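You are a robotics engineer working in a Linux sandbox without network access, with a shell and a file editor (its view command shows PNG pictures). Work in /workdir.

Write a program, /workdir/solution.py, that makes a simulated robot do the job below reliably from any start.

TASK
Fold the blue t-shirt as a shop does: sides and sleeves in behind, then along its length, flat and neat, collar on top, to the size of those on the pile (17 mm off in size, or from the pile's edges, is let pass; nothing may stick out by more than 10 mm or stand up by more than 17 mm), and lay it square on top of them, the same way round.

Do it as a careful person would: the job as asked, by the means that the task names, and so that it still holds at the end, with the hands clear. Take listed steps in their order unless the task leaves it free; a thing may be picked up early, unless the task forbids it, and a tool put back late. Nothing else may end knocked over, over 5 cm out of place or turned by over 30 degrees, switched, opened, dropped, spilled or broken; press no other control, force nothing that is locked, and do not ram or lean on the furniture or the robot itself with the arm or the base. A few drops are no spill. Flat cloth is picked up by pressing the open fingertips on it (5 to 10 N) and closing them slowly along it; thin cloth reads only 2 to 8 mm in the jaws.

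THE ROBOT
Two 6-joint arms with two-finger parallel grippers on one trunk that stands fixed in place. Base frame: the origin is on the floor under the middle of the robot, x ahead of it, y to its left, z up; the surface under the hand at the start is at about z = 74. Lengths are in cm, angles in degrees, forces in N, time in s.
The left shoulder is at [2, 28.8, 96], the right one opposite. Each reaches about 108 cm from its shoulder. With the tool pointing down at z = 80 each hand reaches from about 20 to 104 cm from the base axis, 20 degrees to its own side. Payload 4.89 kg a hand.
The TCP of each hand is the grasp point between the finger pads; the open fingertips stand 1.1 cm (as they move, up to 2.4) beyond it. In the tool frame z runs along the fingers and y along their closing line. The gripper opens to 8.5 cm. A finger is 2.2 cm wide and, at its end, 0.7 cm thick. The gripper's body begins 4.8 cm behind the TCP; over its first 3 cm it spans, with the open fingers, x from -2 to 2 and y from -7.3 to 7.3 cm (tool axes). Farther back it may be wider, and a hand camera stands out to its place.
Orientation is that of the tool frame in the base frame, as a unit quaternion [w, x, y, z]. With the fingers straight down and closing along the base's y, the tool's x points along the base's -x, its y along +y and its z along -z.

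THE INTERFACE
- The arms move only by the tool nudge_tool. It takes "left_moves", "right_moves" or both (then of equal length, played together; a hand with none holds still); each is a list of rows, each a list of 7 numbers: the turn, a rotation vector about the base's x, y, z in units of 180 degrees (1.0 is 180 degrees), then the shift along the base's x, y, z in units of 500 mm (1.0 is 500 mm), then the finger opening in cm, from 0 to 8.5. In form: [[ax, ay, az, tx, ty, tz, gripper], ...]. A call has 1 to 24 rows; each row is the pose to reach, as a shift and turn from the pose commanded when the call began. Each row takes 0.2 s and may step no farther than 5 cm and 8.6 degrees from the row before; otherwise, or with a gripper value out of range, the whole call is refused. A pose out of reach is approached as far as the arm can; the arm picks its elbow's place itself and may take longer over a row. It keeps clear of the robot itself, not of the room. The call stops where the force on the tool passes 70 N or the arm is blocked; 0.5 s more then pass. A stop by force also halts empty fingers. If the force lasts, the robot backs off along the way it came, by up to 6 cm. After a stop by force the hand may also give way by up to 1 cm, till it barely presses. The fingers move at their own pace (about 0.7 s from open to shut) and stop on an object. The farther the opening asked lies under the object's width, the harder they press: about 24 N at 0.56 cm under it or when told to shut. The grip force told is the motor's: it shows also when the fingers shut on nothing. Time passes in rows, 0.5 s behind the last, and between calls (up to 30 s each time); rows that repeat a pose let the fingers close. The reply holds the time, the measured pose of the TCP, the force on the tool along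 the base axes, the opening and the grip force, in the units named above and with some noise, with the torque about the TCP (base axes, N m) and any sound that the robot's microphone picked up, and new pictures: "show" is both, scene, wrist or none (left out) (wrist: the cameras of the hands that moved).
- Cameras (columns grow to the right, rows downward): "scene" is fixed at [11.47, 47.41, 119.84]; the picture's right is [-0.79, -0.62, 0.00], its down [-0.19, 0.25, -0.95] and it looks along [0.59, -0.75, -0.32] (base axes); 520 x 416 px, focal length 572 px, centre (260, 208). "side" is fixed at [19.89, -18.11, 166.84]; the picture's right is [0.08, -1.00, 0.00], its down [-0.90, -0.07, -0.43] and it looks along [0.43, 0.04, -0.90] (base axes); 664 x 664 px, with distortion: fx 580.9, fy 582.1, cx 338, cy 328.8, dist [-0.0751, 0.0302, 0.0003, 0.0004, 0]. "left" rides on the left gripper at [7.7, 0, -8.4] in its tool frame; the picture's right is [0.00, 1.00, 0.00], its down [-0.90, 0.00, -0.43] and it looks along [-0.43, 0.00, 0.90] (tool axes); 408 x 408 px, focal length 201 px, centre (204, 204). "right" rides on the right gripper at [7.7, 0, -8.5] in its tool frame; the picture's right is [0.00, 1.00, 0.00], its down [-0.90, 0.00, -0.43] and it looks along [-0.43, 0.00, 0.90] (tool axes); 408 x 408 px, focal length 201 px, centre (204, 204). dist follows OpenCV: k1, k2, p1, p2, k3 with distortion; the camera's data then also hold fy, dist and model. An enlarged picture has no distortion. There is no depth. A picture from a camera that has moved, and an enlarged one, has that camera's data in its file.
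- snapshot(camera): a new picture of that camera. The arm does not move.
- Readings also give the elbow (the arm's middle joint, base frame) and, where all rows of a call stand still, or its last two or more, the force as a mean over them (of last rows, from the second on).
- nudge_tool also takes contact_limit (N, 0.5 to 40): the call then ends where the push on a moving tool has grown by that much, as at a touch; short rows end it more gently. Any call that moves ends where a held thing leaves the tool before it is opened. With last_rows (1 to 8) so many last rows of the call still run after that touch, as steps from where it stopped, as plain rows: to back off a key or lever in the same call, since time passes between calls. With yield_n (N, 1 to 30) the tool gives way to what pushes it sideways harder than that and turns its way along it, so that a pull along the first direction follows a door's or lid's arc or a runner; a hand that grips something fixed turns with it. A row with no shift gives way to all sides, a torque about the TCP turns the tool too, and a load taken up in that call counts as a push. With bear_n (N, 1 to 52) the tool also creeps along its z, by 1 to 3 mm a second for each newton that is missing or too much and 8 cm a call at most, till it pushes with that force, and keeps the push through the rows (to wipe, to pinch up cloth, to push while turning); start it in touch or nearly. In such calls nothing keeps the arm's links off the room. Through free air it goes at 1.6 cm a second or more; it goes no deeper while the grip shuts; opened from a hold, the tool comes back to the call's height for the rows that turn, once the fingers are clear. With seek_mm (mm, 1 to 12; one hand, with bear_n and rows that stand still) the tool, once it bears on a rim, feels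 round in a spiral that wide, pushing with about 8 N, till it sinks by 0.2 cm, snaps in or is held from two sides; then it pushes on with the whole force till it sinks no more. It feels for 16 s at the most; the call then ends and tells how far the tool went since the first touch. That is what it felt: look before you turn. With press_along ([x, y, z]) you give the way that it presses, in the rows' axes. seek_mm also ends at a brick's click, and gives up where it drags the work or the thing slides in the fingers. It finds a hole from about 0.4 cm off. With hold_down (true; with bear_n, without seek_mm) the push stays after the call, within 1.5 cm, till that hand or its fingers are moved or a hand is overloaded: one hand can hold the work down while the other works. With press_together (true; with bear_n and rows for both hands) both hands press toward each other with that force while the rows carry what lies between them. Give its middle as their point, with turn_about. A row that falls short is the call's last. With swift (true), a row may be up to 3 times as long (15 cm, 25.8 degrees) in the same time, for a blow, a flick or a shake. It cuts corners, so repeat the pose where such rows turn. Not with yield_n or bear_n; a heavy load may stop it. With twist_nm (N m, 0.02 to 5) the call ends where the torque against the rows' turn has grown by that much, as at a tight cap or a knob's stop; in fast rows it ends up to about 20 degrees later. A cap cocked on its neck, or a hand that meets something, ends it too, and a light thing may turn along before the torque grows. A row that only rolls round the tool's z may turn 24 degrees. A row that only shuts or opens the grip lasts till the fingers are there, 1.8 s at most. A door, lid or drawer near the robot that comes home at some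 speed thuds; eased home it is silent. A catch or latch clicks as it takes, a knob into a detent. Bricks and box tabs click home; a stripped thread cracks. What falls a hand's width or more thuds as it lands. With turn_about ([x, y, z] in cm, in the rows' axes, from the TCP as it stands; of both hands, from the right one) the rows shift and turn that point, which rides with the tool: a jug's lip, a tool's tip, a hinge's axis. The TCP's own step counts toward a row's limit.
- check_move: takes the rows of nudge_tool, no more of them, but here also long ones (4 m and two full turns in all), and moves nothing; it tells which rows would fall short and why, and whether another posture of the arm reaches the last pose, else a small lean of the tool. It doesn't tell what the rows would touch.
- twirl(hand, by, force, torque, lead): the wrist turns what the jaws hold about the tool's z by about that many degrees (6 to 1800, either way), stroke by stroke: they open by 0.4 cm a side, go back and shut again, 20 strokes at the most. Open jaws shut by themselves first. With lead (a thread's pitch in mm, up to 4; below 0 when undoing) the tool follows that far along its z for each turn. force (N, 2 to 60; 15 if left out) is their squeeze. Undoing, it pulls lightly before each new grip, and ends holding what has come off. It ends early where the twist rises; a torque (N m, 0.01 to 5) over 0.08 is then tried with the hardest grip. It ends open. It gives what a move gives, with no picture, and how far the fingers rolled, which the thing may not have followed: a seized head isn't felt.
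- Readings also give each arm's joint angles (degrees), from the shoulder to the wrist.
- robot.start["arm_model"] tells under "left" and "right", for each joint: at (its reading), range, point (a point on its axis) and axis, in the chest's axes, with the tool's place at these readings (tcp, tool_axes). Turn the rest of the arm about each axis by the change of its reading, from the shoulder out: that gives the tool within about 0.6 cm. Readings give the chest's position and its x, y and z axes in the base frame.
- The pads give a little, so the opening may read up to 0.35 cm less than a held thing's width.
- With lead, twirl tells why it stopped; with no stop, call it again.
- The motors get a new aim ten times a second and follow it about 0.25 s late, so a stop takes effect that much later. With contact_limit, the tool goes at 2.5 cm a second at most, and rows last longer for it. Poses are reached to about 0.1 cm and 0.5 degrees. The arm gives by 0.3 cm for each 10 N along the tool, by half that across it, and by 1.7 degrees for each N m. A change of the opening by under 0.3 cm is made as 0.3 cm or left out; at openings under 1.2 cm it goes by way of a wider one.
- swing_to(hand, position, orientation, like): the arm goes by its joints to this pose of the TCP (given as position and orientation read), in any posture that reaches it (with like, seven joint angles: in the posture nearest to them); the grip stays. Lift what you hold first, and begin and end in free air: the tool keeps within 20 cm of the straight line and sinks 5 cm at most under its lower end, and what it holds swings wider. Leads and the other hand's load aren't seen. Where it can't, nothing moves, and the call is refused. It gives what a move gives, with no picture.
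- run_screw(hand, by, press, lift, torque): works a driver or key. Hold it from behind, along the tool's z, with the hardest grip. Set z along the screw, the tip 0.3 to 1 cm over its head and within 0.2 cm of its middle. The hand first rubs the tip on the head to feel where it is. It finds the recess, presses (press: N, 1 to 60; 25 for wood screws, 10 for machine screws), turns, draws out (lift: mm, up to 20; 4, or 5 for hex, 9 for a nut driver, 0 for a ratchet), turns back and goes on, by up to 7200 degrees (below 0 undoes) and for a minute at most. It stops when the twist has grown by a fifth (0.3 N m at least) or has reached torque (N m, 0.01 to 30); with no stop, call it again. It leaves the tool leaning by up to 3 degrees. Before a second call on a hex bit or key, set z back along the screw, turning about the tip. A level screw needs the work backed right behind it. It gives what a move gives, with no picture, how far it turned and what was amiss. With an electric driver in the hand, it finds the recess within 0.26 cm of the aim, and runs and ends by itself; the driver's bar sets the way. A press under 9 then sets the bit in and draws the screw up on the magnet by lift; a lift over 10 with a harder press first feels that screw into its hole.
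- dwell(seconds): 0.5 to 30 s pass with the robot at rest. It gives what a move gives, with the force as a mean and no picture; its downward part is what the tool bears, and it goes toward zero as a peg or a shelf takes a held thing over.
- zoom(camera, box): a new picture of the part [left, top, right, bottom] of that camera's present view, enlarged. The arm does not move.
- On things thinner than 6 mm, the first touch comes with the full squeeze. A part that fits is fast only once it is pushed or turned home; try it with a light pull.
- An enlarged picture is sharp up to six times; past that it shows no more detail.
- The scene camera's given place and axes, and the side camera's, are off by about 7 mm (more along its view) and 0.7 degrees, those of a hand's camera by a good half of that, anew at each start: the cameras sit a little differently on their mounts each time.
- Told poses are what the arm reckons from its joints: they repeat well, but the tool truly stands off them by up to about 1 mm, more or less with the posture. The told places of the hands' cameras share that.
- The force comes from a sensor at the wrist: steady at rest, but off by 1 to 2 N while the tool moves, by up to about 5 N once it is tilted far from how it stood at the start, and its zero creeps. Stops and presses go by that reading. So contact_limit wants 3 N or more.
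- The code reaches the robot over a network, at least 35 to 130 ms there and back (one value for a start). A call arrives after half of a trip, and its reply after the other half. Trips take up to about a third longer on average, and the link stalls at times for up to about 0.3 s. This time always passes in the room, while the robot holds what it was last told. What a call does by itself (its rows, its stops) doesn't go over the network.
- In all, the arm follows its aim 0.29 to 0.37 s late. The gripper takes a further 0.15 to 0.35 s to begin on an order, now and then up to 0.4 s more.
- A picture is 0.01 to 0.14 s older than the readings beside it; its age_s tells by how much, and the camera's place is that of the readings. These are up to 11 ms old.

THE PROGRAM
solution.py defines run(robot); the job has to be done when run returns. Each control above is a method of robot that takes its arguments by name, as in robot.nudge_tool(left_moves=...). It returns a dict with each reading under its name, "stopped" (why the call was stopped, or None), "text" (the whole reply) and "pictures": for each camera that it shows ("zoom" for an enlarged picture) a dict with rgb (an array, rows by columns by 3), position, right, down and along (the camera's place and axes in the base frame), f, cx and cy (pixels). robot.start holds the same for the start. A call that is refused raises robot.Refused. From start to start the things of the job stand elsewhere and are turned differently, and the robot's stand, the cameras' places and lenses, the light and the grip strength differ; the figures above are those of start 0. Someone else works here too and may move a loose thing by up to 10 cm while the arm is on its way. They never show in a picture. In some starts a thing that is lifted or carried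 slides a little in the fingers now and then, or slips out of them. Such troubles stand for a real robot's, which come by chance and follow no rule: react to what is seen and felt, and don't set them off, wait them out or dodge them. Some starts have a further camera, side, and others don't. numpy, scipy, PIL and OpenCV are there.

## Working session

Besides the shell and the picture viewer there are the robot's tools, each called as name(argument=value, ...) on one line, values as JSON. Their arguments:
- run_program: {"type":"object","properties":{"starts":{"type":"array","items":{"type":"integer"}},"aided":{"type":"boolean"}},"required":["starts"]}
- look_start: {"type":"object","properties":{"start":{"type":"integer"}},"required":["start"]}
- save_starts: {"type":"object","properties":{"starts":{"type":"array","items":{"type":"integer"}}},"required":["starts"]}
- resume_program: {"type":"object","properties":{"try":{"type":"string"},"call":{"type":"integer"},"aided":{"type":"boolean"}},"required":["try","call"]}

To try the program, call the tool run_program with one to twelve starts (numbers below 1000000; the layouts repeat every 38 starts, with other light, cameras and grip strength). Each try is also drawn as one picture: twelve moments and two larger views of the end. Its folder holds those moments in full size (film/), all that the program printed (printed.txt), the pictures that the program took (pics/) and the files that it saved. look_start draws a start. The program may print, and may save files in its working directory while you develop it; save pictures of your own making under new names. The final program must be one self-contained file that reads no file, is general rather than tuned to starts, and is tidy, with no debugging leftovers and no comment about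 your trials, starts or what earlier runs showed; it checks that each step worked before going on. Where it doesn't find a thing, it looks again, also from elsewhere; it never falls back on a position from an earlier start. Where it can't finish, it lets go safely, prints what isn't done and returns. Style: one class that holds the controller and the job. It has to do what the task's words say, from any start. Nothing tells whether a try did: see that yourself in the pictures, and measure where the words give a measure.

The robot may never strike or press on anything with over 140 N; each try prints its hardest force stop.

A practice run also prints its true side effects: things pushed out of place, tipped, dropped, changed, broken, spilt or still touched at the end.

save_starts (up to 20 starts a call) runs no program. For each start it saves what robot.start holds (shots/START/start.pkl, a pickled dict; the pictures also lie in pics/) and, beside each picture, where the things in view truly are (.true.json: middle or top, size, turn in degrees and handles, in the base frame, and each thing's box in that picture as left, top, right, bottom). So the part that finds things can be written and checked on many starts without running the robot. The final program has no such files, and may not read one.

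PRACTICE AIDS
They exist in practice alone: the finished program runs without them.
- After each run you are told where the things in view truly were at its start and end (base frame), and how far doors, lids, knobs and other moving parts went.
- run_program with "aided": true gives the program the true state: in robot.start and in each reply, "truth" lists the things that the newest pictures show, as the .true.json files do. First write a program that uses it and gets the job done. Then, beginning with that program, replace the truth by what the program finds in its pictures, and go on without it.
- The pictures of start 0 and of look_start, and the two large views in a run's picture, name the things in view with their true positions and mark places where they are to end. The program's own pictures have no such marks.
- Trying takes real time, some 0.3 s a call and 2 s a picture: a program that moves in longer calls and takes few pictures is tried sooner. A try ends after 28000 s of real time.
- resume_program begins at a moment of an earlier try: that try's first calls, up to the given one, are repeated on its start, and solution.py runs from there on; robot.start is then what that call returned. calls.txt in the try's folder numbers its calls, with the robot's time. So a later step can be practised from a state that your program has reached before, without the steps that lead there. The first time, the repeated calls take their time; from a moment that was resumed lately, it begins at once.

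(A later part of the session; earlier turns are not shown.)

View /workdir/out/ov0.png

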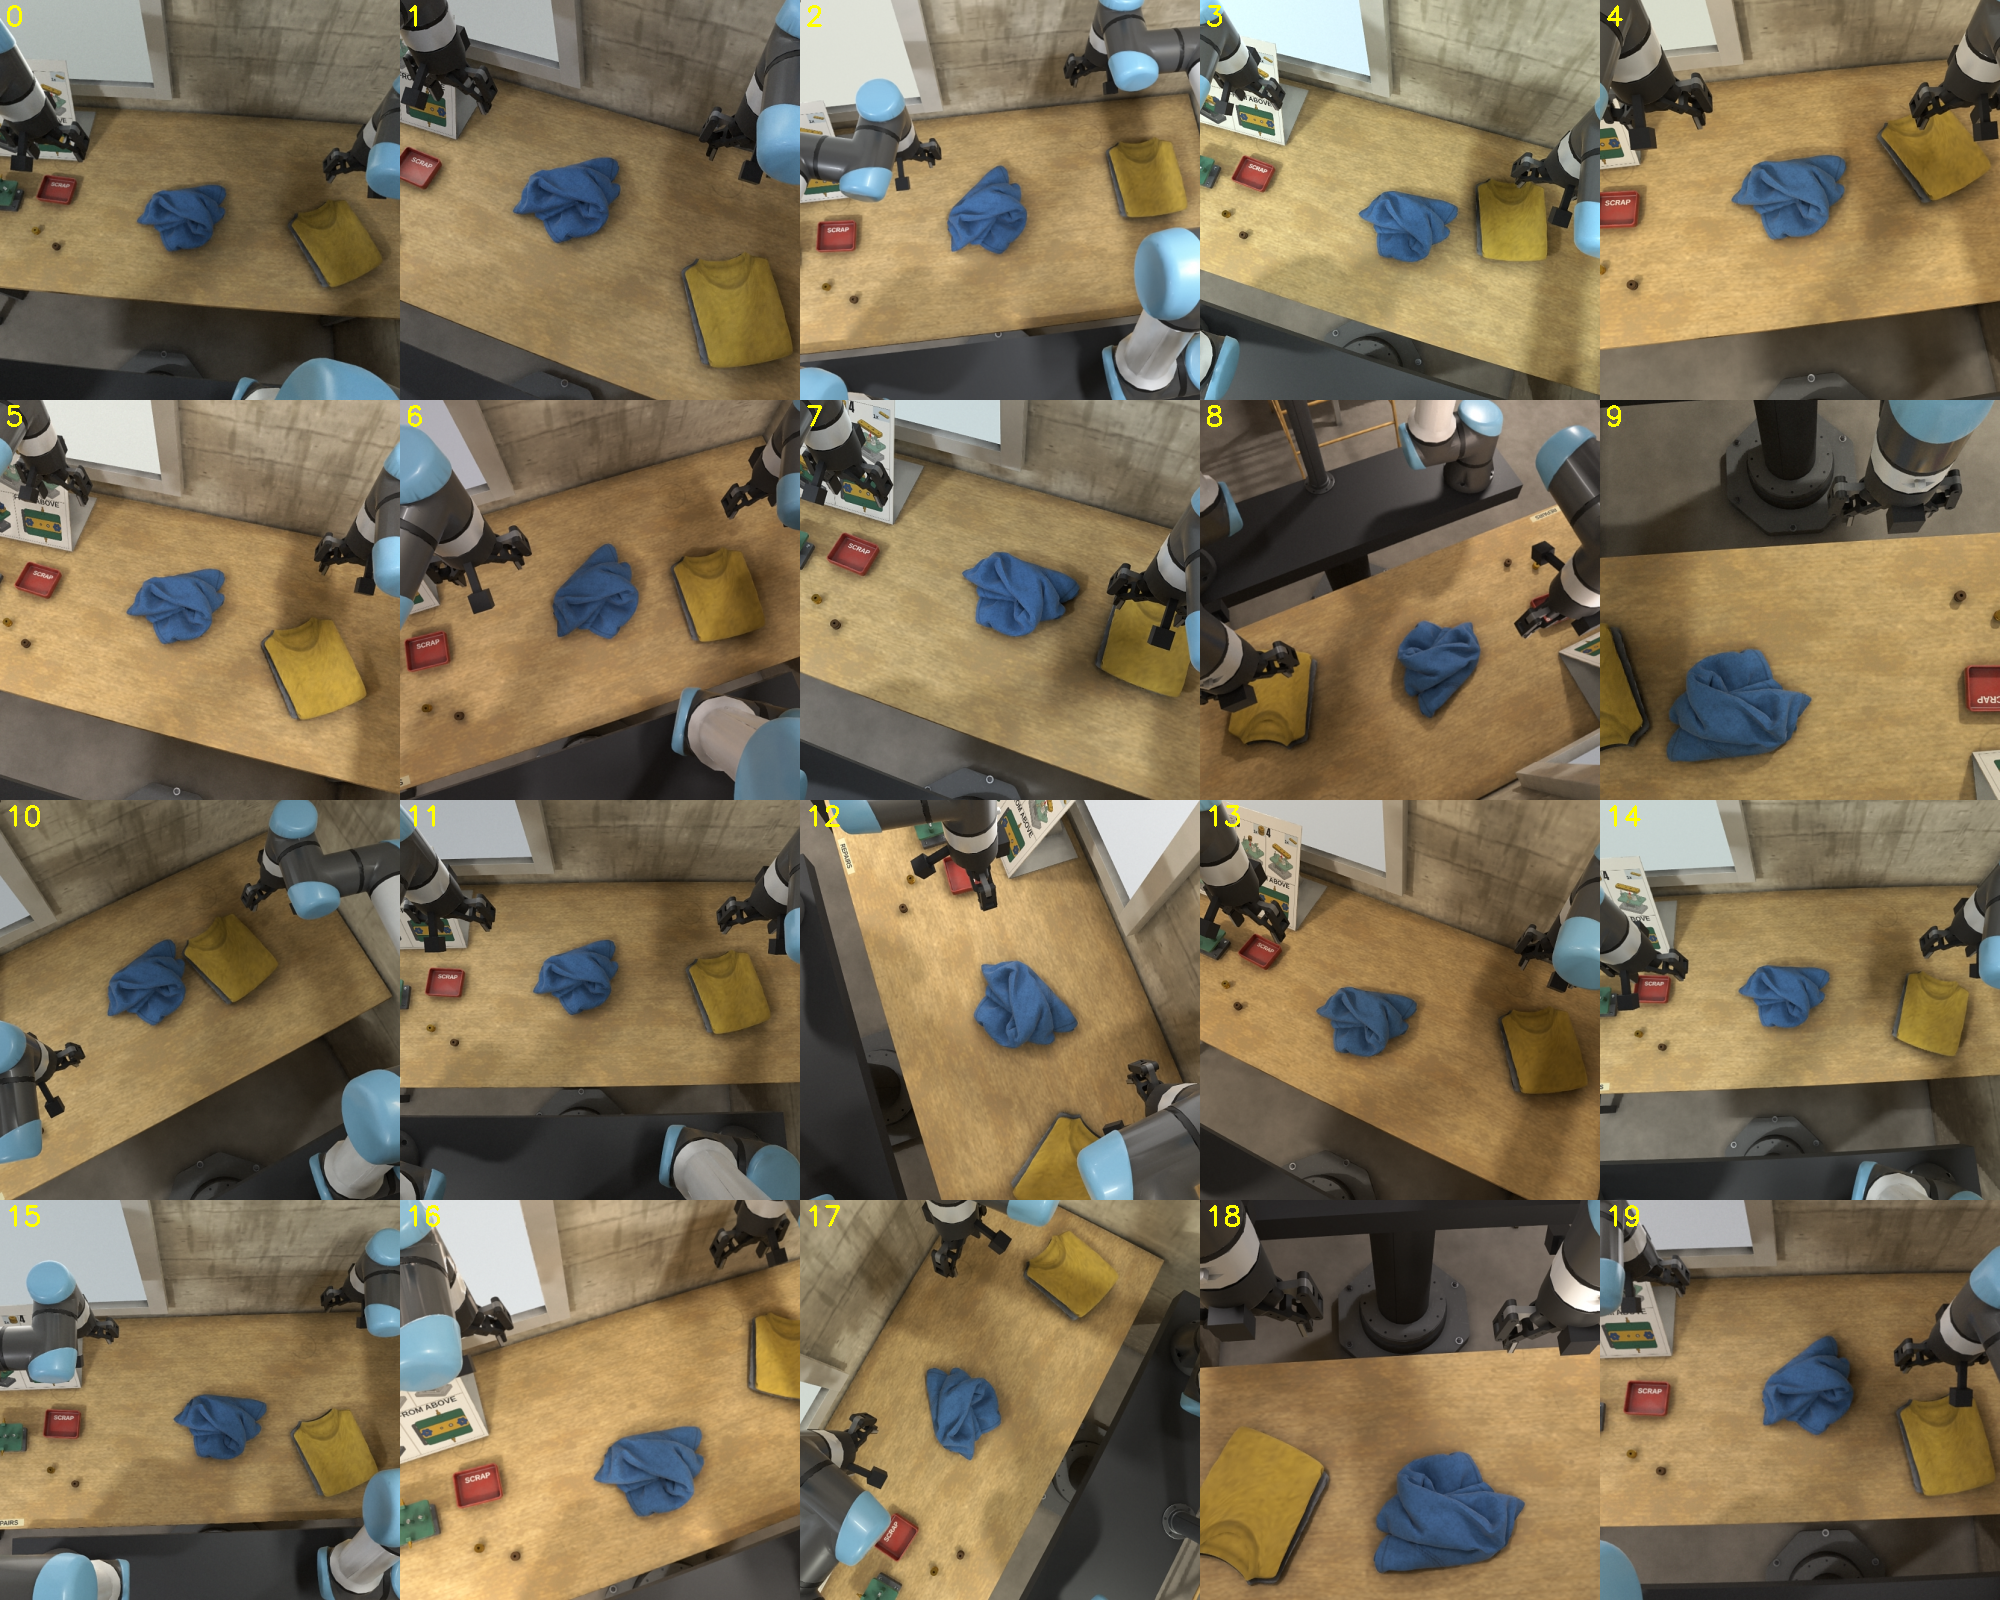

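View /workdir/out/ov1.png

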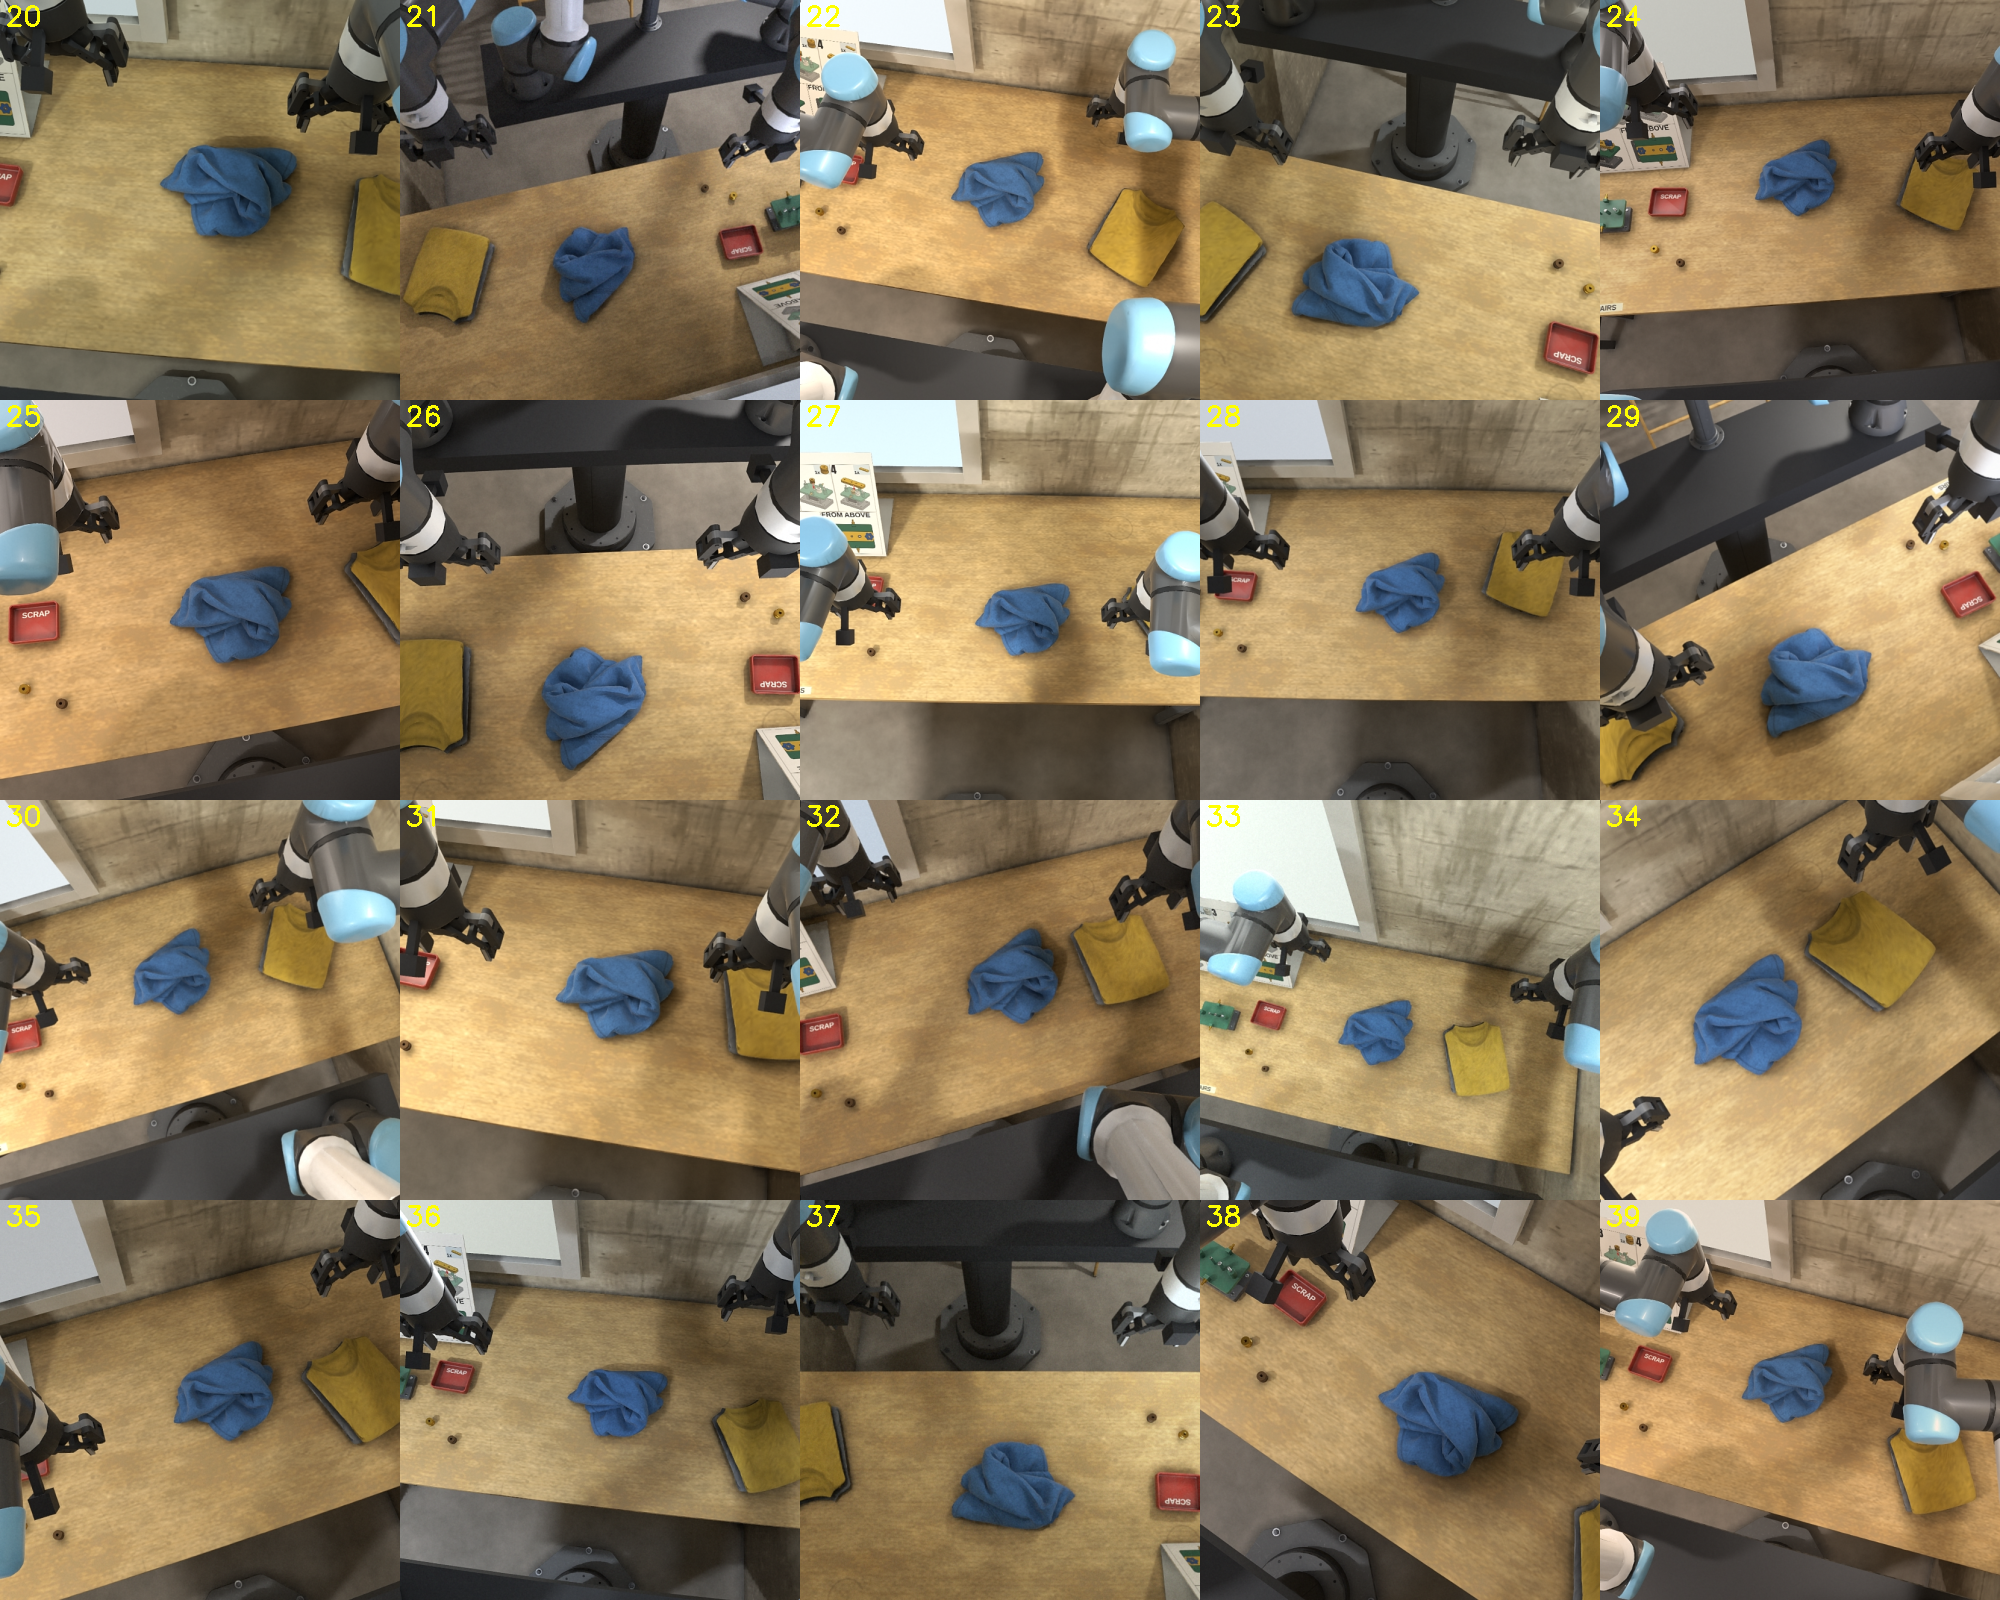

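```bash
cd /workdir; cat > dev/ov2.py <<'E'
import pickle, json, numpy as np, cv2, glob
for s in range(38):
    things={}
    for f in glob.glob(f'shots/{s}/pics/*.true.json'):
        for t in json.load(open(f))['things']: things[t['name']]=t
    t=things['blue t-shirt']; c=np.array(t['centre'])
    n=np.array(t['neck'])-c
    a=np.arctan2(n[1],n[0])
    R=np.array([[np.cos(a),np.sin(a),0],[-np.sin(a),np.cos(a),0],[0,0,1]])
    tr=things['scrap tray']['centre']; p=np.array(things['folded yellow t-shirt']['centre'])
    off=np.array([tr[0]-62.5,tr[1]-29,0])
    d=pickle.load(open(f'shots/{s}/start.pkl','rb'))
    sc=d['pictures']['scene']
    print(s, 'off',off[:2], 'heap',(c-off)[:2].round(0),'pile',(p-off)[:2].round(0),round(np.degrees(a)), ((np.array(t['own_corners'])-c)@R.T)[:,:2].round(0).tolist(), sc['position'], sc['along'].round(2), round(sc['f']), sc['rgb'].shape, round(d['pictures']['side']['f']),d['pictures']['side']['rgb'].shape, d['pictures']['left']['f'], d['pictures']['left']['rgb'].shape)
E
python3 dev/ov2.py; python3 -c "
import cv2,numpy as np
a=cv2.imread('shots/9/pics/000_side.png')[380:630,90:370]
b=cv2.imread('shots/20/pics/000_side.png')[190:440,240:520]
c=cv2.imread('shots/18/pics/000_side.png')[350:664,0:280][:250]
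im=np.hstack([a,b,c]); im=cv2.resize(im,None,fx=2.3,fy=2.3,interpolation=cv2.INTER_CUBIC)
cv2.imwrite('out/a.png',im)"
```

```text
0 off [0. 0.] heap [ 58. -10.] pile [ 53. -51.] 87 [[-1.0, -2.0], [5.0, 2.0], [9.0, 4.0], [-7.0, -7.0]] [ 11.47  47.41 119.84] [ 0.59 -0.75 -0.32] 572 (416, 520, 3) 581 (664, 664, 3) 201.0 (408, 408, 3)
1 off [-10.  15.] heap [ 68. -10.] pile [ 55. -50.] 108 [[-1.0, -2.0], [5.0, 2.0], [9.0, 4.0], [-7.0, -7.0]] [ -1.41  53.49 123.91] [ 0.66 -0.66 -0.36] 572 (416, 520, 3) 726 (664, 664, 3) 201.0 (408, 408, 3)
2 off [-15.  10.] heap [ 65. -12.] pile [ 69. -56.] 115 [[-1.0, -2.0], [5.0, 2.0], [9.0, 4.0], [-7.0, -7.0]] [ 22.42  65.79 111.44] [ 0.25 -0.94 -0.22] 572 (416, 520, 3) 820 (664, 664, 3) 201.0 (408, 408, 3)
3 off [-10.  15.] heap [ 62. -17.] pile [ 70. -43.] 79 [[-1.0, -2.0], [5.0, 2.0], [9.0, 4.0], [-7.0, -7.0]] [ 24.87  83.39 107.75] [ 0.34 -0.93 -0.15] 572 (416, 520, 3) 618 (664, 664, 3) 201.0 (408, 408, 3)
4 off [ 0. 10.] heap [ 62. -11.] pile [ 68. -44.] 74 [[-1.0, -2.0], [5.0, 2.0], [9.0, 4.0], [-7.0, -7.0]] [ 22.4   62.39 109.24] [ 0.44 -0.88 -0.19] 572 (416, 520, 3) 719 (664, 664, 3) 201.0 (408, 408, 3)
5 off [ 0. 15.] heap [ 65. -10.] pile [ 56. -44.] 98 [[-1.0, -2.0], [5.0, 2.0], [9.0, 4.0], [-7.0, -7.0]] [  0.66  59.48 108.97] [ 0.75 -0.63 -0.17] 572 (416, 520, 3) 666 (664, 664, 3) 201.0 (408, 408, 3)
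6 off [-15.  -5.] heap [ 64. -15.] pile [ 54. -43.] 105 [[-1.0, -2.0], [5.0, 2.0], [9.0, 4.0], [-7.0, -7.0]] [ 21.24  46.77 105.18] [ 0.25 -0.96 -0.14] 572 (416, 520, 3) 646 (664, 664, 3) 201.0 (408, 408, 3)
7 off [-5. 15.] heap [ 66. -11.] pile [ 64. -41.] 70 [[-1.0, -2.0], [5.0, 2.0], [9.0, 4.0], [-7.0, -7.0]] [  2.5   65.73 112.59] [ 0.66 -0.72 -0.21] 572 (416, 520, 3) 714 (664, 664, 3) 201.0 (408, 408, 3)
8 off [-10.  15.] heap [63. -6.] pile [ 55. -46.] 100 [[-1.0, -2.0], [5.0, 2.0], [9.0, 4.0], [-7.0, -7.0]] [ 17.13  65.1  124.15] [ 0.42 -0.82 -0.38] 572 (416, 520, 3) 611 (664, 664, 3) 201.0 (408, 408, 3)
9 off [15.  5.] heap [ 63. -18.] pile [ 59. -44.] 79 [[-1.0, -2.0], [5.0, 2.0], [9.0, 4.0], [-7.0, -7.0]] [ 38.03  54.32 106.69] [ 0.37 -0.92 -0.15] 572 (416, 520, 3) 820 (664, 664, 3) 201.0 (408, 408, 3)
10 off [5. 5.] heap [ 68. -17.] pile [ 64. -40.] 85 [[-1.0, -2.0], [5.0, 2.0], [9.0, 4.0], [-7.0, -7.0]] [ 33.19  57.37 108.08] [ 0.31 -0.94 -0.17] 572 (416, 520, 3) 820 (664, 664, 3) 201.0 (408, 408, 3)
11 off [-10.   5.] heap [ 64. -10.] pile [ 59. -51.] 93 [[-1.0, -2.0], [5.0, 2.0], [9.0, 4.0], [-7.0, -7.0]] [ -0.86  48.23 123.44] [ 0.67 -0.66 -0.34] 572 (416, 520, 3) 585 (664, 664, 3) 201.0 (408, 408, 3)
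12 off [-10.  10.] heap [65. -9.] pile [ 62. -47.] 97 [[-1.0, -2.0], [5.0, 2.0], [9.0, 4.0], [-7.0, -7.0]] [-12.53  87.08 123.8 ] [ 0.54 -0.8  -0.26] 572 (416, 520, 3) 668 (664, 664, 3) 201.0 (408, 408, 3)
13 off [ 0. 10.] heap [57. -9.] pile [ 68. -53.] 89 [[-1.0, -2.0], [5.0, 2.0], [9.0, 4.0], [-7.0, -7.0]] [ 15.13  54.92 121.79] [ 0.51 -0.78 -0.36] 572 (416, 520, 3) 618 (664, 664, 3) 201.0 (408, 408, 3)
14 off [0. 0.] heap [ 60. -10.] pile [ 52. -51.] 69 [[-1.0, -2.0], [5.0, 2.0], [9.0, 4.0], [-7.0, -7.0]] [ 65.1   58.08 108.33] [-0.23 -0.95 -0.2 ] 572 (416, 520, 3) 562 (664, 664, 3) 201.0 (408, 408, 3)
15 off [-15.  15.] heap [ 61. -17.] pile [ 52. -48.] 67 [[-1.0, -2.0], [5.0, 2.0], [9.0, 4.0], [-7.0, -7.0]] [ 16.18  75.41 108.29] [ 0.39 -0.9  -0.16] 572 (416, 520, 3) 804 (664, 664, 3) 201.0 (408, 408, 3)
16 off [-15.  10.] heap [ 54. -10.] pile [ 68. -51.] 67 [[-1.0, -2.0], [5.0, 2.0], [9.0, 4.0], [-7.0, -7.0]] [ 26.62  73.53 120.99] [ 0.26 -0.91 -0.33] 572 (416, 520, 3) 706 (664, 664, 3) 201.0 (408, 408, 3)
17 off [-10.  10.] heap [64. -9.] pile [ 56. -56.] 114 [[-1.0, -2.0], [5.0, 2.0], [9.0, 4.0], [-7.0, -7.0]] [  5.7   57.25 114.35] [ 0.59 -0.77 -0.25] 572 (416, 520, 3) 582 (664, 664, 3) 201.0 (408, 408, 3)
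18 off [10. 10.] heap [63. -8.] pile [ 59. -39.] 80 [[-1.0, -2.0], [5.0, 2.0], [9.0, 4.0], [-7.0, -7.0]] [ 89.05  56.89 108.03] [-0.46 -0.86 -0.23] 572 (416, 520, 3) 820 (664, 664, 3) 201.0 (408, 408, 3)
19 off [-5. 15.] heap [ 64. -10.] pile [ 50. -40.] 113 [[-1.0, -2.0], [5.0, 2.0], [9.0, 4.0], [-7.0, -7.0]] [ 21.81  79.34 107.06] [ 0.45 -0.88 -0.15] 560 (416, 520, 3) 683 (664, 664, 3) 201.0 (408, 408, 3)
20 off [-10.  10.] heap [ 66. -18.] pile [ 57. -48.] 76 [[-1.0, -2.0], [5.0, 2.0], [9.0, 4.0], [-7.0, -7.0]] [ -1.53  50.22 115.95] [ 0.66 -0.71 -0.25] 572 (416, 520, 3) 820 (664, 664, 3) 201.0 (408, 408, 3)
21 off [  5. -25.] heap [ 60. -10.] pile [ 53. -47.] 112 [[-1.0, -2.0], [5.0, 2.0], [9.0, 4.0], [-7.0, -7.0]] [ -4.36 -73.78 109.12] [ 0.8   0.57 -0.18] 572 (416, 520, 3) 588 (664, 664, 3) 201.0 (408, 408, 3)
22 off [-5. 15.] heap [ 64. -15.] pile [ 56. -51.] 97 [[-1.0, -2.0], [5.0, 2.0], [9.0, 4.0], [-7.0, -7.0]] [ 75.62  64.99 116.34] [-0.41 -0.86 -0.3 ] 572 (416, 520, 3) 820 (664, 664, 3) 201.0 (408, 408, 3)
23 off [15. 15.] heap [ 61. -18.] pile [ 63. -51.] 83 [[-1.0, -2.0], [5.0, 2.0], [9.0, 4.0], [-7.0, -7.0]] [ 37.18  68.27 105.94] [ 0.36 -0.92 -0.14] 572 (416, 520, 3) 659 (664, 664, 3) 201.0 (408, 408, 3)
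24 off [ 0. 15.] heap [68. -8.] pile [ 62. -46.] 98 [[-1.0, -2.0], [5.0, 2.0], [9.0, 4.0], [-7.0, -7.0]] [ 21.39  73.65 118.42] [ 0.46 -0.84 -0.28] 572 (416, 520, 3) 603 (664, 664, 3) 201.0 (408, 408, 3)
25 off [-10.  15.] heap [ 58. -12.] pile [ 57. -48.] 75 [[-1.0, -2.0], [5.0, 2.0], [9.0, 4.0], [-7.0, -7.0]] [  5.6   67.71 104.  ] [ 0.56 -0.82 -0.12] 572 (416, 520, 3) 743 (664, 664, 3) 201.0 (408, 408, 3)
26 off [5. 5.] heap [ 66. -10.] pile [ 63. -44.] 114 [[-1.0, -2.0], [5.0, 2.0], [9.0, 4.0], [-7.0, -7.0]] [ 15.2  -56.25 110.27] [ 0.59  0.78 -0.22] 572 (416, 520, 3) 694 (664, 664, 3) 201.0 (408, 408, 3)
27 off [10.  0.] heap [ 56. -16.] pile [ 58. -54.] 84 [[-1.0, -2.0], [5.0, 2.0], [9.0, 4.0], [-7.0, -7.0]] [ 25.47  57.56 105.97] [ 0.43 -0.89 -0.13] 572 (416, 520, 3) 820 (664, 664, 3) 201.0 (408, 408, 3)
28 off [10. 10.] heap [ 62. -17.] pile [ 67. -49.] 97 [[-1.0, -2.0], [5.0, 2.0], [9.0, 4.0], [-7.0, -7.0]] [ 20.09  53.98 116.71] [ 0.61 -0.75 -0.27] 572 (416, 520, 3) 600 (664, 664, 3) 201.0 (408, 408, 3)
29 off [-5.  5.] heap [ 62. -12.] pile [ 51. -49.] 70 [[-1.0, -2.0], [5.0, 2.0], [9.0, 4.0], [-7.0, -7.0]] [ 16.62  59.43 121.73] [ 0.44 -0.84 -0.33] 572 (416, 520, 3) 703 (664, 664, 3) 201.0 (408, 408, 3)
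30 off [-10.   5.] heap [ 68. -16.] pile [ 65. -51.] 97 [[-1.0, -2.0], [5.0, 2.0], [9.0, 4.0], [-7.0, -7.0]] [ 28.13  55.38 123.31] [ 0.23 -0.9  -0.37] 572 (416, 520, 3) 580 (664, 664, 3) 201.0 (408, 408, 3)
31 off [ 0. 10.] heap [ 65. -17.] pile [ 65. -48.] 91 [[-1.0, -2.0], [5.0, 2.0], [9.0, 4.0], [-7.0, -7.0]] [  5.04 -51.06 115.64] [ 0.71  0.65 -0.27] 572 (416, 520, 3) 714 (664, 664, 3) 201.0 (408, 408, 3)
32 off [-15.  -5.] heap [ 64. -18.] pile [ 61. -44.] 98 [[-1.0, -2.0], [5.0, 2.0], [9.0, 4.0], [-7.0, -7.0]] [ 16.25  43.91 121.97] [ 0.43 -0.84 -0.34] 572 (416, 520, 3) 653 (664, 664, 3) 201.0 (408, 408, 3)
33 off [-10.  10.] heap [65. -9.] pile [ 62. -41.] 102 [[-1.0, -2.0], [5.0, 2.0], [9.0, 4.0], [-7.0, -7.0]] [ 18.14  61.37 126.63] [ 0.44 -0.81 -0.38] 562 (416, 520, 3) 509 (664, 664, 3) 201.0 (408, 408, 3)
34 off [ 0. 15.] heap [ 64. -15.] pile [ 62. -43.] 80 [[-1.0, -2.0], [5.0, 2.0], [9.0, 4.0], [-7.0, -7.0]] [ 17.88  63.08 116.26] [ 0.45 -0.85 -0.27] 572 (416, 520, 3) 816 (664, 664, 3) 201.0 (408, 408, 3)
35 off [ 0. 10.] heap [ 65. -18.] pile [ 56. -46.] 88 [[-1.0, -2.0], [5.0, 2.0], [9.0, 4.0], [-7.0, -7.0]] [ 14.61  58.21 122.2 ] [ 0.52 -0.79 -0.32] 572 (416, 520, 3) 734 (664, 664, 3) 201.0 (408, 408, 3)
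36 off [ 0. 10.] heap [ 61. -17.] pile [ 53. -53.] 78 [[-1.0, -2.0], [5.0, 2.0], [9.0, 4.0], [-7.0, -7.0]] [ 78.95  68.6  107.25] [-0.38 -0.91 -0.16] 572 (416, 520, 3) 620 (664, 664, 3) 201.0 (408, 408, 3)
37 off [15. 15.] heap [62. -8.] pile [ 54. -55.] 69 [[-1.0, -2.0], [5.0, 2.0], [9.0, 4.0], [-7.0, -7.0]] [ 79.32  75.01 112.16] [-0.25 -0.93 -0.25] 572 (416, 520, 3) 664 (664, 664, 3) 201.0 (408, 408, 3)
```

View /workdir/out/a.png

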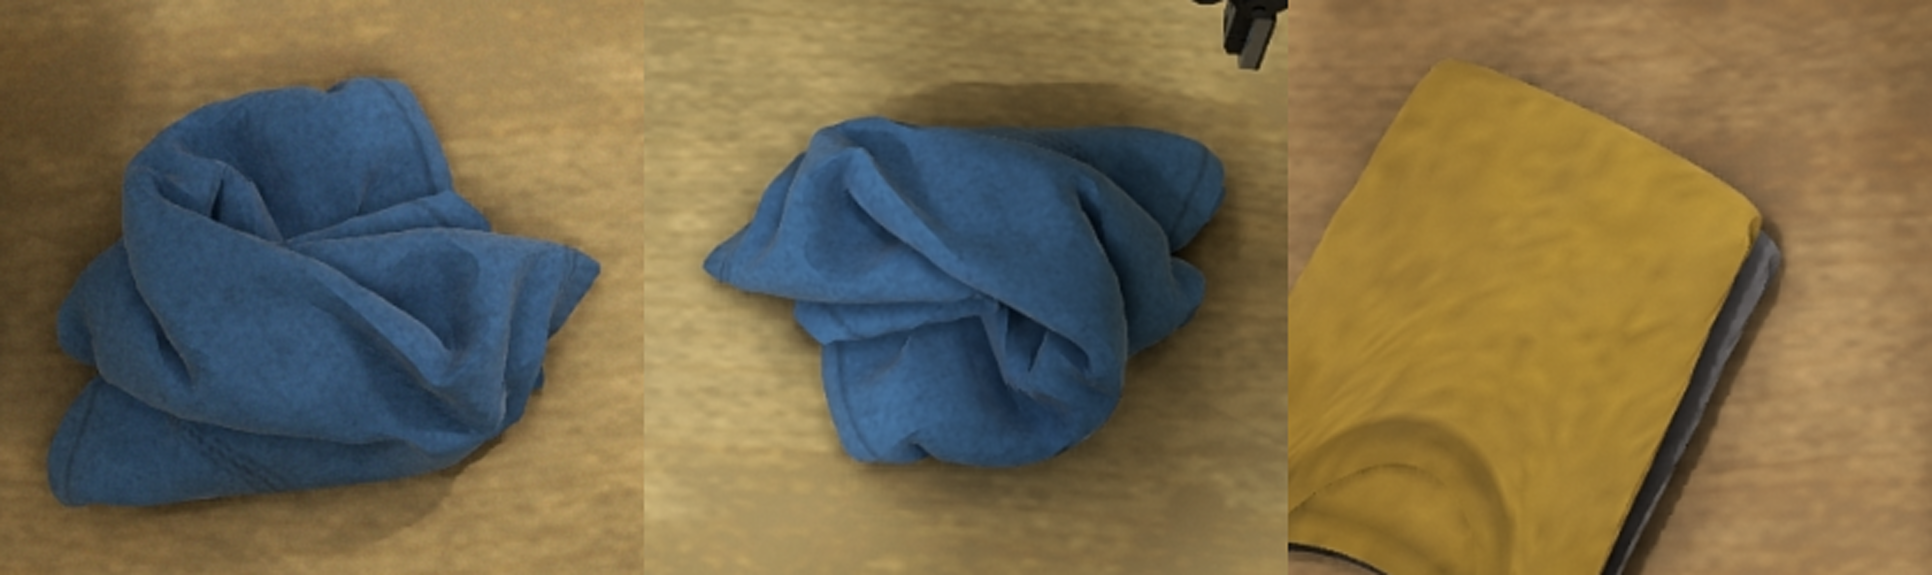

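```bash
cd /workdir; cat > dev/geo.py <<'E'
import numpy as np, cv2, pickle, json, glob
def project(cam,P):
    P=np.asarray(P,float)-np.asarray(cam['position'])
    z=P@np.asarray(cam['along']); x=P@np.asarray(cam['right'])/z; y=P@np.asarray(cam['down'])/z
    if cam.get('dist') is not None:
        k1,k2,p1,p2,k3=cam['dist']; r2=x*x+y*y; g=1+k1*r2+k2*r2**2+k3*r2**3
        x,y=x*g+2*p1*x*y+p2*(r2+2*x*x), y*g+p1*(r2+2*y*y)+2*p2*x*y
    u=cam['cx']+cam['f']*x; v=cam['cy']+cam.get('fy',cam['f'])*y
    u=np.where(z>0,u,-1e4)
    return np.stack([u,v],-1)
def ortho(cam,x0,x1,y0,y1,z=74,res=0.2):
    xs=np.arange(x1,x0,-res); ys=np.arange(y1,y0,-res)
    X,Y=np.meshgrid(xs,ys,indexing='ij')
    uv=project(cam,np.stack([X,Y,np.full_like(X,z)],-1)).astype(np.float32)-0.5
    return cv2.remap(cam['rgb'],uv[...,0],uv[...,1],cv2.INTER_LINEAR)
def grid(im,x0,x1,y0,y1,res,step=10):
    im=im.copy(); ov=im.copy()
    for x in np.arange(np.ceil(x0/step)*step,x1,step):
        r=int((x1-x)/res); cv2.line(ov,(0,r),(im.shape[1],r),(255,255,255),1); cv2.putText(im,str(int(x)),(2,r-2),0,0.45,(255,255,0),1); cv2.putText(ov,str(int(x)),(2,r-2),0,0.45,(255,255,0),1)
    for y in np.arange(np.ceil(y0/step)*step,y1,step):
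        c=int((y1-y)/res); cv2.line(ov,(c,0),(c,im.shape[0]),(255,255,255),1); cv2.putText(im,str(int(y)),(c+2,12),0,0.45,(255,255,0),1); cv2.putText(ov,str(int(y)),(c+2,12),0,0.45,(255,255,0),1)
    return cv2.addWeighted(im,0.75,ov,0.25,0)
def start(s): return pickle.load(open(f'/workdir/shots/{s}/start.pkl','rb'))
def truth(s):
    things={}
    for f in glob.glob(f'/workdir/shots/{s}/pics/*.true.json'):
        for t in json.load(open(f))['things']: things[t['name']]=t
    return things
def loadpic(path):
    d=json.load(open(path[:-4]+'.json')); d['rgb']=cv2.imread(path)[...,::-1].copy(); return d
def save(path,im): cv2.imwrite(path,im[...,::-1])
E
cat > dev/t1.py <<'E'
import sys; sys.path.insert(0,'dev')
from geo import *
d=start(0); b=(20,100,-90,70)
a=grid(ortho(d['pictures']['side'],*b,res=0.15),*b,0.15)
c=grid(ortho(d['pictures']['left'],*b,res=0.15),*b,0.15)
e=grid(ortho(d['pictures']['right'],*b,res=0.15),*b,0.15)
save('out/a.png',np.vstack([a,np.hstack([c[:,:600],e[:,600:]])]))
E
python3 dev/t1.py
```

```text
(no output)
```

View /workdir/out/a.png

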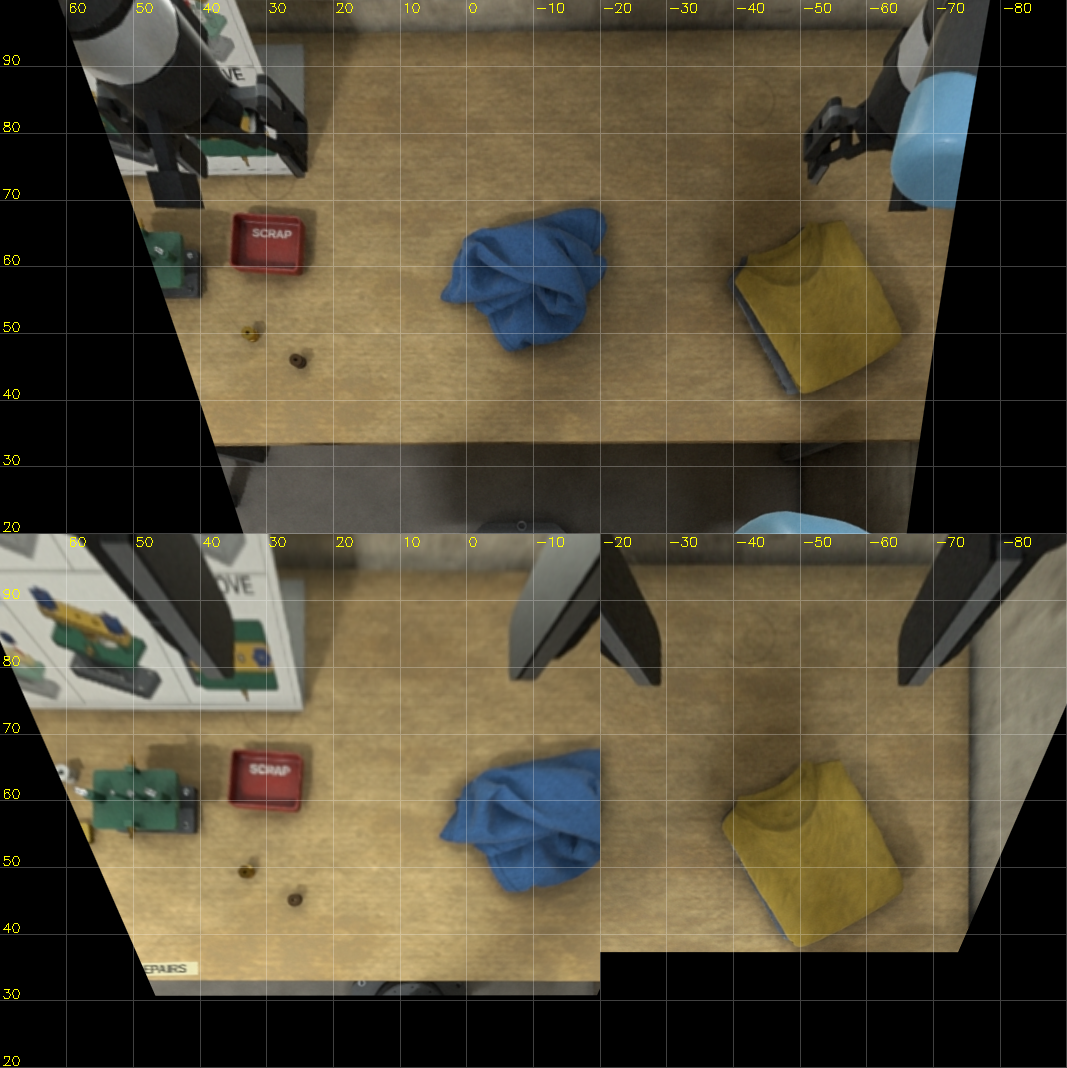

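```bash
cd /workdir; cat > dev/base.py <<'E'
import time, math, pickle
import numpy as np, cv2
from scipy.spatial.transform import Rotation as Rot, Slerp
HANDS=('left','right')
DOWN=Rot.from_quat([0,1,0,0])
def down(yaw=0.0,lean=None):
    r=Rot.from_euler('z',yaw,degrees=True)*DOWN
    if lean is not None: r=Rot.from_rotvec(np.radians(lean))*r
    return r
class B:
    def __init__(s,robot):
        s.r=robot; s.last=robot.start; s.t0=time.time(); s.n=0
        s.pos={};s.rot={};s.grip={}
        for h in HANDS:
            s.sync(h); s.grip[h]=min(8.5,s.last[h+'_grip_width'])
            if s.last[h+'_grasp_force']>3: s.grip[h]=0.0
    def sync(s,h):
        s.pos[h]=np.array(s.last[h+'_position'],float); q=s.last[h+'_orientation']; s.rot[h]=Rot.from_quat([q[1],q[2],q[3],q[0]])
    def log(s,tag):
        L=s.last
        print(f"[{s.n}] {tag} t={L['time']:.1f} real={time.time()-s.t0:.0f} stop={L['stopped']}", *[f"| {h[0]} {L[h+'_position']} F{L[h+'_contact_force']} w{L[h+'_grip_width']} g{L[h+'_grasp_force']}" for h in HANDS],flush=True)
        if 'truth' in L and L['truth']:
            T=L['truth']; T=T['things'] if isinstance(T,dict) and 'things' in T else T
            for t in T:
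                if isinstance(t,dict) and t.get('name')=='blue t-shirt': print('      ',{k:v for k,v in t.items() if k not in('box','name')})
    def rows(s,seq,tag='',**kw):
        n=max(len(v) for v in seq.values())
        for i in range(0,n,24):
            args={}
            for h,v in seq.items():
                v=(v+[v[-1]]*n)[:n][i:i+24]
                args[h+'_moves']=[[*((R*s.rot[h].inv()).as_rotvec()/np.pi).tolist(),*((np.asarray(p)-s.pos[h])/50).tolist(),float(g)] for p,R,g in v]
                s.pos[h],s.rot[h],s.grip[h]=np.array(v[-1][0],float),v[-1][1],v[-1][2]
            k=dict(kw)
            if i+24<n: k.pop('show',None)
            s.last=s.r.nudge_tool(**args,**k); s.n+=1; s.log(tag)
            if s.last['stopped'] or 'bear_n' in kw or 'contact_limit' in kw:
                print(s.last['text'])
                for h in seq: s.sync(h)
                if s.last['stopped']: return
    def move(s,tag='',step=4.5,turn=8,hold=0,**kw):
        """left=[(p,R,g),...] waypoints, played together"""
        W={h:kw.pop(h) for h in HANDS if h in kw}
        W={h:(w if isinstance(w,list) else [w]) for h,w in W.items()}
        m=max(len(w) for w in W.values())
        seq={h:[] for h in W}; cur={h:(s.pos[h],s.rot[h],s.grip[h]) for h in W}
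        for k in range(m):
            nxt={}
            for h,w in W.items():
                p,R,g=w[min(k,len(w)-1)]
                nxt[h]=(cur[h][0] if p is None else np.array(p,float),cur[h][1] if R is None else R,cur[h][2] if g is None else g)
            n=max(max(1,math.ceil(np.linalg.norm(nxt[h][0]-cur[h][0])/step),math.ceil(np.degrees((nxt[h][1]*cur[h][1].inv()).magnitude())/turn)) for h in W)
            for h in W:
                rv=(nxt[h][1]*cur[h][1].inv()).as_rotvec()
                for i in range(1,n+1):
                    seq[h].append((cur[h][0]+(nxt[h][0]-cur[h][0])*i/n,Rot.from_rotvec(rv*i/n)*cur[h][1],nxt[h][2]))
            cur=nxt
        for h in W: seq[h]+= [seq[h][-1]]*hold
        s.rows(seq,tag,**kw)
    def snap(s,cam):
        s.last2=s.r.snapshot(camera=cam); s.n+=1
        print(f'[{s.n}] snap',cam,f'real={time.time()-s.t0:.0f}')
        return s.last2['pictures'][cam]
E
cat > dev/e1.py <<'E'
def run(robot):
    b=B(robot)
    print(robot.start.get('truth'))
    b.move('above',left=((55.8,0.8,80),down(-90),4.0),right=((58,-46,110),None,None),show='both')
    b.move('touch',left=((55.8,0.8,74.5),None,None),step=1,contact_limit=4,show='wrist')
    p,R=b.pos['left'],b.rot['left']
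    b.rows({'left':[(p,R,g) for g in [4,4,3.5,3,2.5,2,1.5,1,0.5,0,0,0]]},'pinch',bear_n=7,show='wrist')
    b.move('lift',left=((56,0,100),None,None),show='both')
    b.move('lift',left=((56,0,135),None,None),right=((58,-46,110),down(0,[90,0,0]),None),show='both')
    b.snap('side')
E
cat dev/base.py dev/e1.py > solution.py
```

```text
(no output)
```

run_program(starts=[0], aided=true)

```text
start 0: the program ran to its end; ended at 14 s after 6 calls; force stops 0; side effects: kid tee is still touched; picture: runs/003_start0/film.png
truly, at the start (base frame, cm): blue t-shirt middle [57.9, -10.0, 76.6], its own corners (two of the hem, then the upper outer ends) [[59.6, -10.8, 74.1], [56.6, -4.8, 74.1], [54.7, -1.1, 74.5], [64.0, -17.8, 74.1]], the middle of its top edge [58.6, 1.5, 74.1], 24% lying open; folded yellow t-shirt middle [52.7, -51.0, 77.1], turned -62.0 degrees; folded grey t-shirt middle [53.4, -50.6, 75.0], turned -64.0 degrees; worn drive wheel middle [45.5, 25.0, 74.8], turned -90.0 degrees; scrap tray middle [62.5, 29.0, 75.1], turned -94.0 degrees; new drive wheel middle [49.5, 32.0, 74.8], turned -90.0 degrees
truly, at the end (base frame, cm): blue t-shirt middle [56.1, -3.2, 99.7], its own corners (two of the hem, then the upper outer ends) [[60.7, -6.2, 78.2], [57.2, -2.7, 81.8], [54.0, 0.4, 100.5], [58.8, 0.2, 91.9]], the middle of its top edge [54.2, 2.2, 114.1], 11% lying open; folded yellow t-shirt middle [52.7, -51.0, 77.1], turned -62.0 degrees; folded grey t-shirt middle [53.4, -50.6, 75.0], turned -64.0 degrees
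0, 1.0, 0.0]
right_contact_force: [0.4, 0.2, -0.1]
right_mean force: [0.33, 0.07, -0.37]
right_moment: [-0.03, 0.06, -0.01]
right_grip_width: 8.51
right_grasp_force: 0.1
right_joint angles: [-19.4, 1.9, 0.0, 94.4, 96.3, 90.0, -19.4]
right_elbow: [7.5, -41.81, 138.5]
left joints allow a turn about the tool's z of: [110.0, -230.0]
chest position: [-0.03, -0.01, 95.99]
chest axes: [[1.0, 0.0, 0.0002], [0.0, 1.0, 0.0], [-0.0002, 0.0, 1.0]]
[4] lift t=12.0 real=57 stop=None | l [55.89, 0.1, 99.61] F[-0.7, 0.9, -1.3] w0.43 g24.0 | r [58.0, -46.04, 110.02] F[0.4, 0.5, -0.3] w8.51 g0.1
       {'centre': [56.3, -6.1, 83.4], 'corners': [[46.0, -6.3, 74.5], [59.7, -16.4, 75.3], [66.1, -3.4, 74.6], [55.4, 3.4, 97.8]], 'top_z': 100.0, 'own_corners': [[59.7, -10.1, 74.2], [55.1, -3.6, 74.1], [55.0, -0.7, 81.9], [61.9, -5.4, 74.9]], 'lies_open': 0.18, 'neck': [54.6, 2.1, 94.9]}
[5] lift t=14.2 real=71 stop=stopped in row 8 (right hand): the arm was blocked (forearm on something outside); the commanded pose is now the measured one | l [55.96, 0.12, 118.2] F[-0.5, 1.0, -0.1] w0.43 g24.3 | r [57.91, -45.74, 110.16] F[-0.6, 0.0, -2.1] w8.51 g0.0
       {'centre': [56.0, -3.3, 99.7], 'corners': [[49.2, -0.3, 100.8], [50.5, -10.6, 83.1], [64.8, -8.1, 90.6], [61.3, 2.2, 91.0]], 'top_z': 118.6, 'own_corners': [[60.0, -6.0, 78.2], [56.5, -2.9, 81.9], [54.2, 0.3, 100.6], [58.5, 0.2, 91.9]], 'lies_open': 0.11, 'neck': [54.2, 2.2, 114.1]}
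time: 14.2
left_position: [55.96, 0.12, 118.2]
left_orientation: [0.001, 0.707, 0.708, 0.0]
left_contact_force: [-0.5, 1.0, -0.1]
left_moment: [-0.13, -0.1, 0.0]
left_grip_width: 0.43
left_grasp_force: 24.3
left_joint angles: [28.2, 20.9, 0.0, 59.3, 80.3, 90.0, -61.7]
left_elbow: [18.99, 34.2, 135.7]
right_position: [57.91, -45.74, 110.16]
right_orientation: [0.001, -0.002, 0.918, 0.396]
right_contact_force: [-0.6, 0.0, -2.1]
right_moment: [0.2, -0.01, -0.04]
right_grip_width: 8.51
right_grasp_force: 0.0
right_joint angles: [-36.2, 9.9, 0.0, 88.6, 66.4, 54.1, -47.1]
right_elbow: [12.3, -45.8, 137.9]
left joints allow a turn about the tool's z of: [110.0, -230.0]
right joints allow a turn about the tool's z of: [220.0, -120.0]
the right forearm leant on something, up to 35 N
chest position: [-0.01, 0.03, 95.99]
chest axes: [[1.0, 0.0, 0.0001], [0.0, 1.0, -0.0005], [-0.0001, 0.0005, 1.0]]
stops so far: 1
stopped in row 8 (right hand): the arm was blocked (forearm on something outside); the commanded pose is now the measured one
[6] snap side real=73
```

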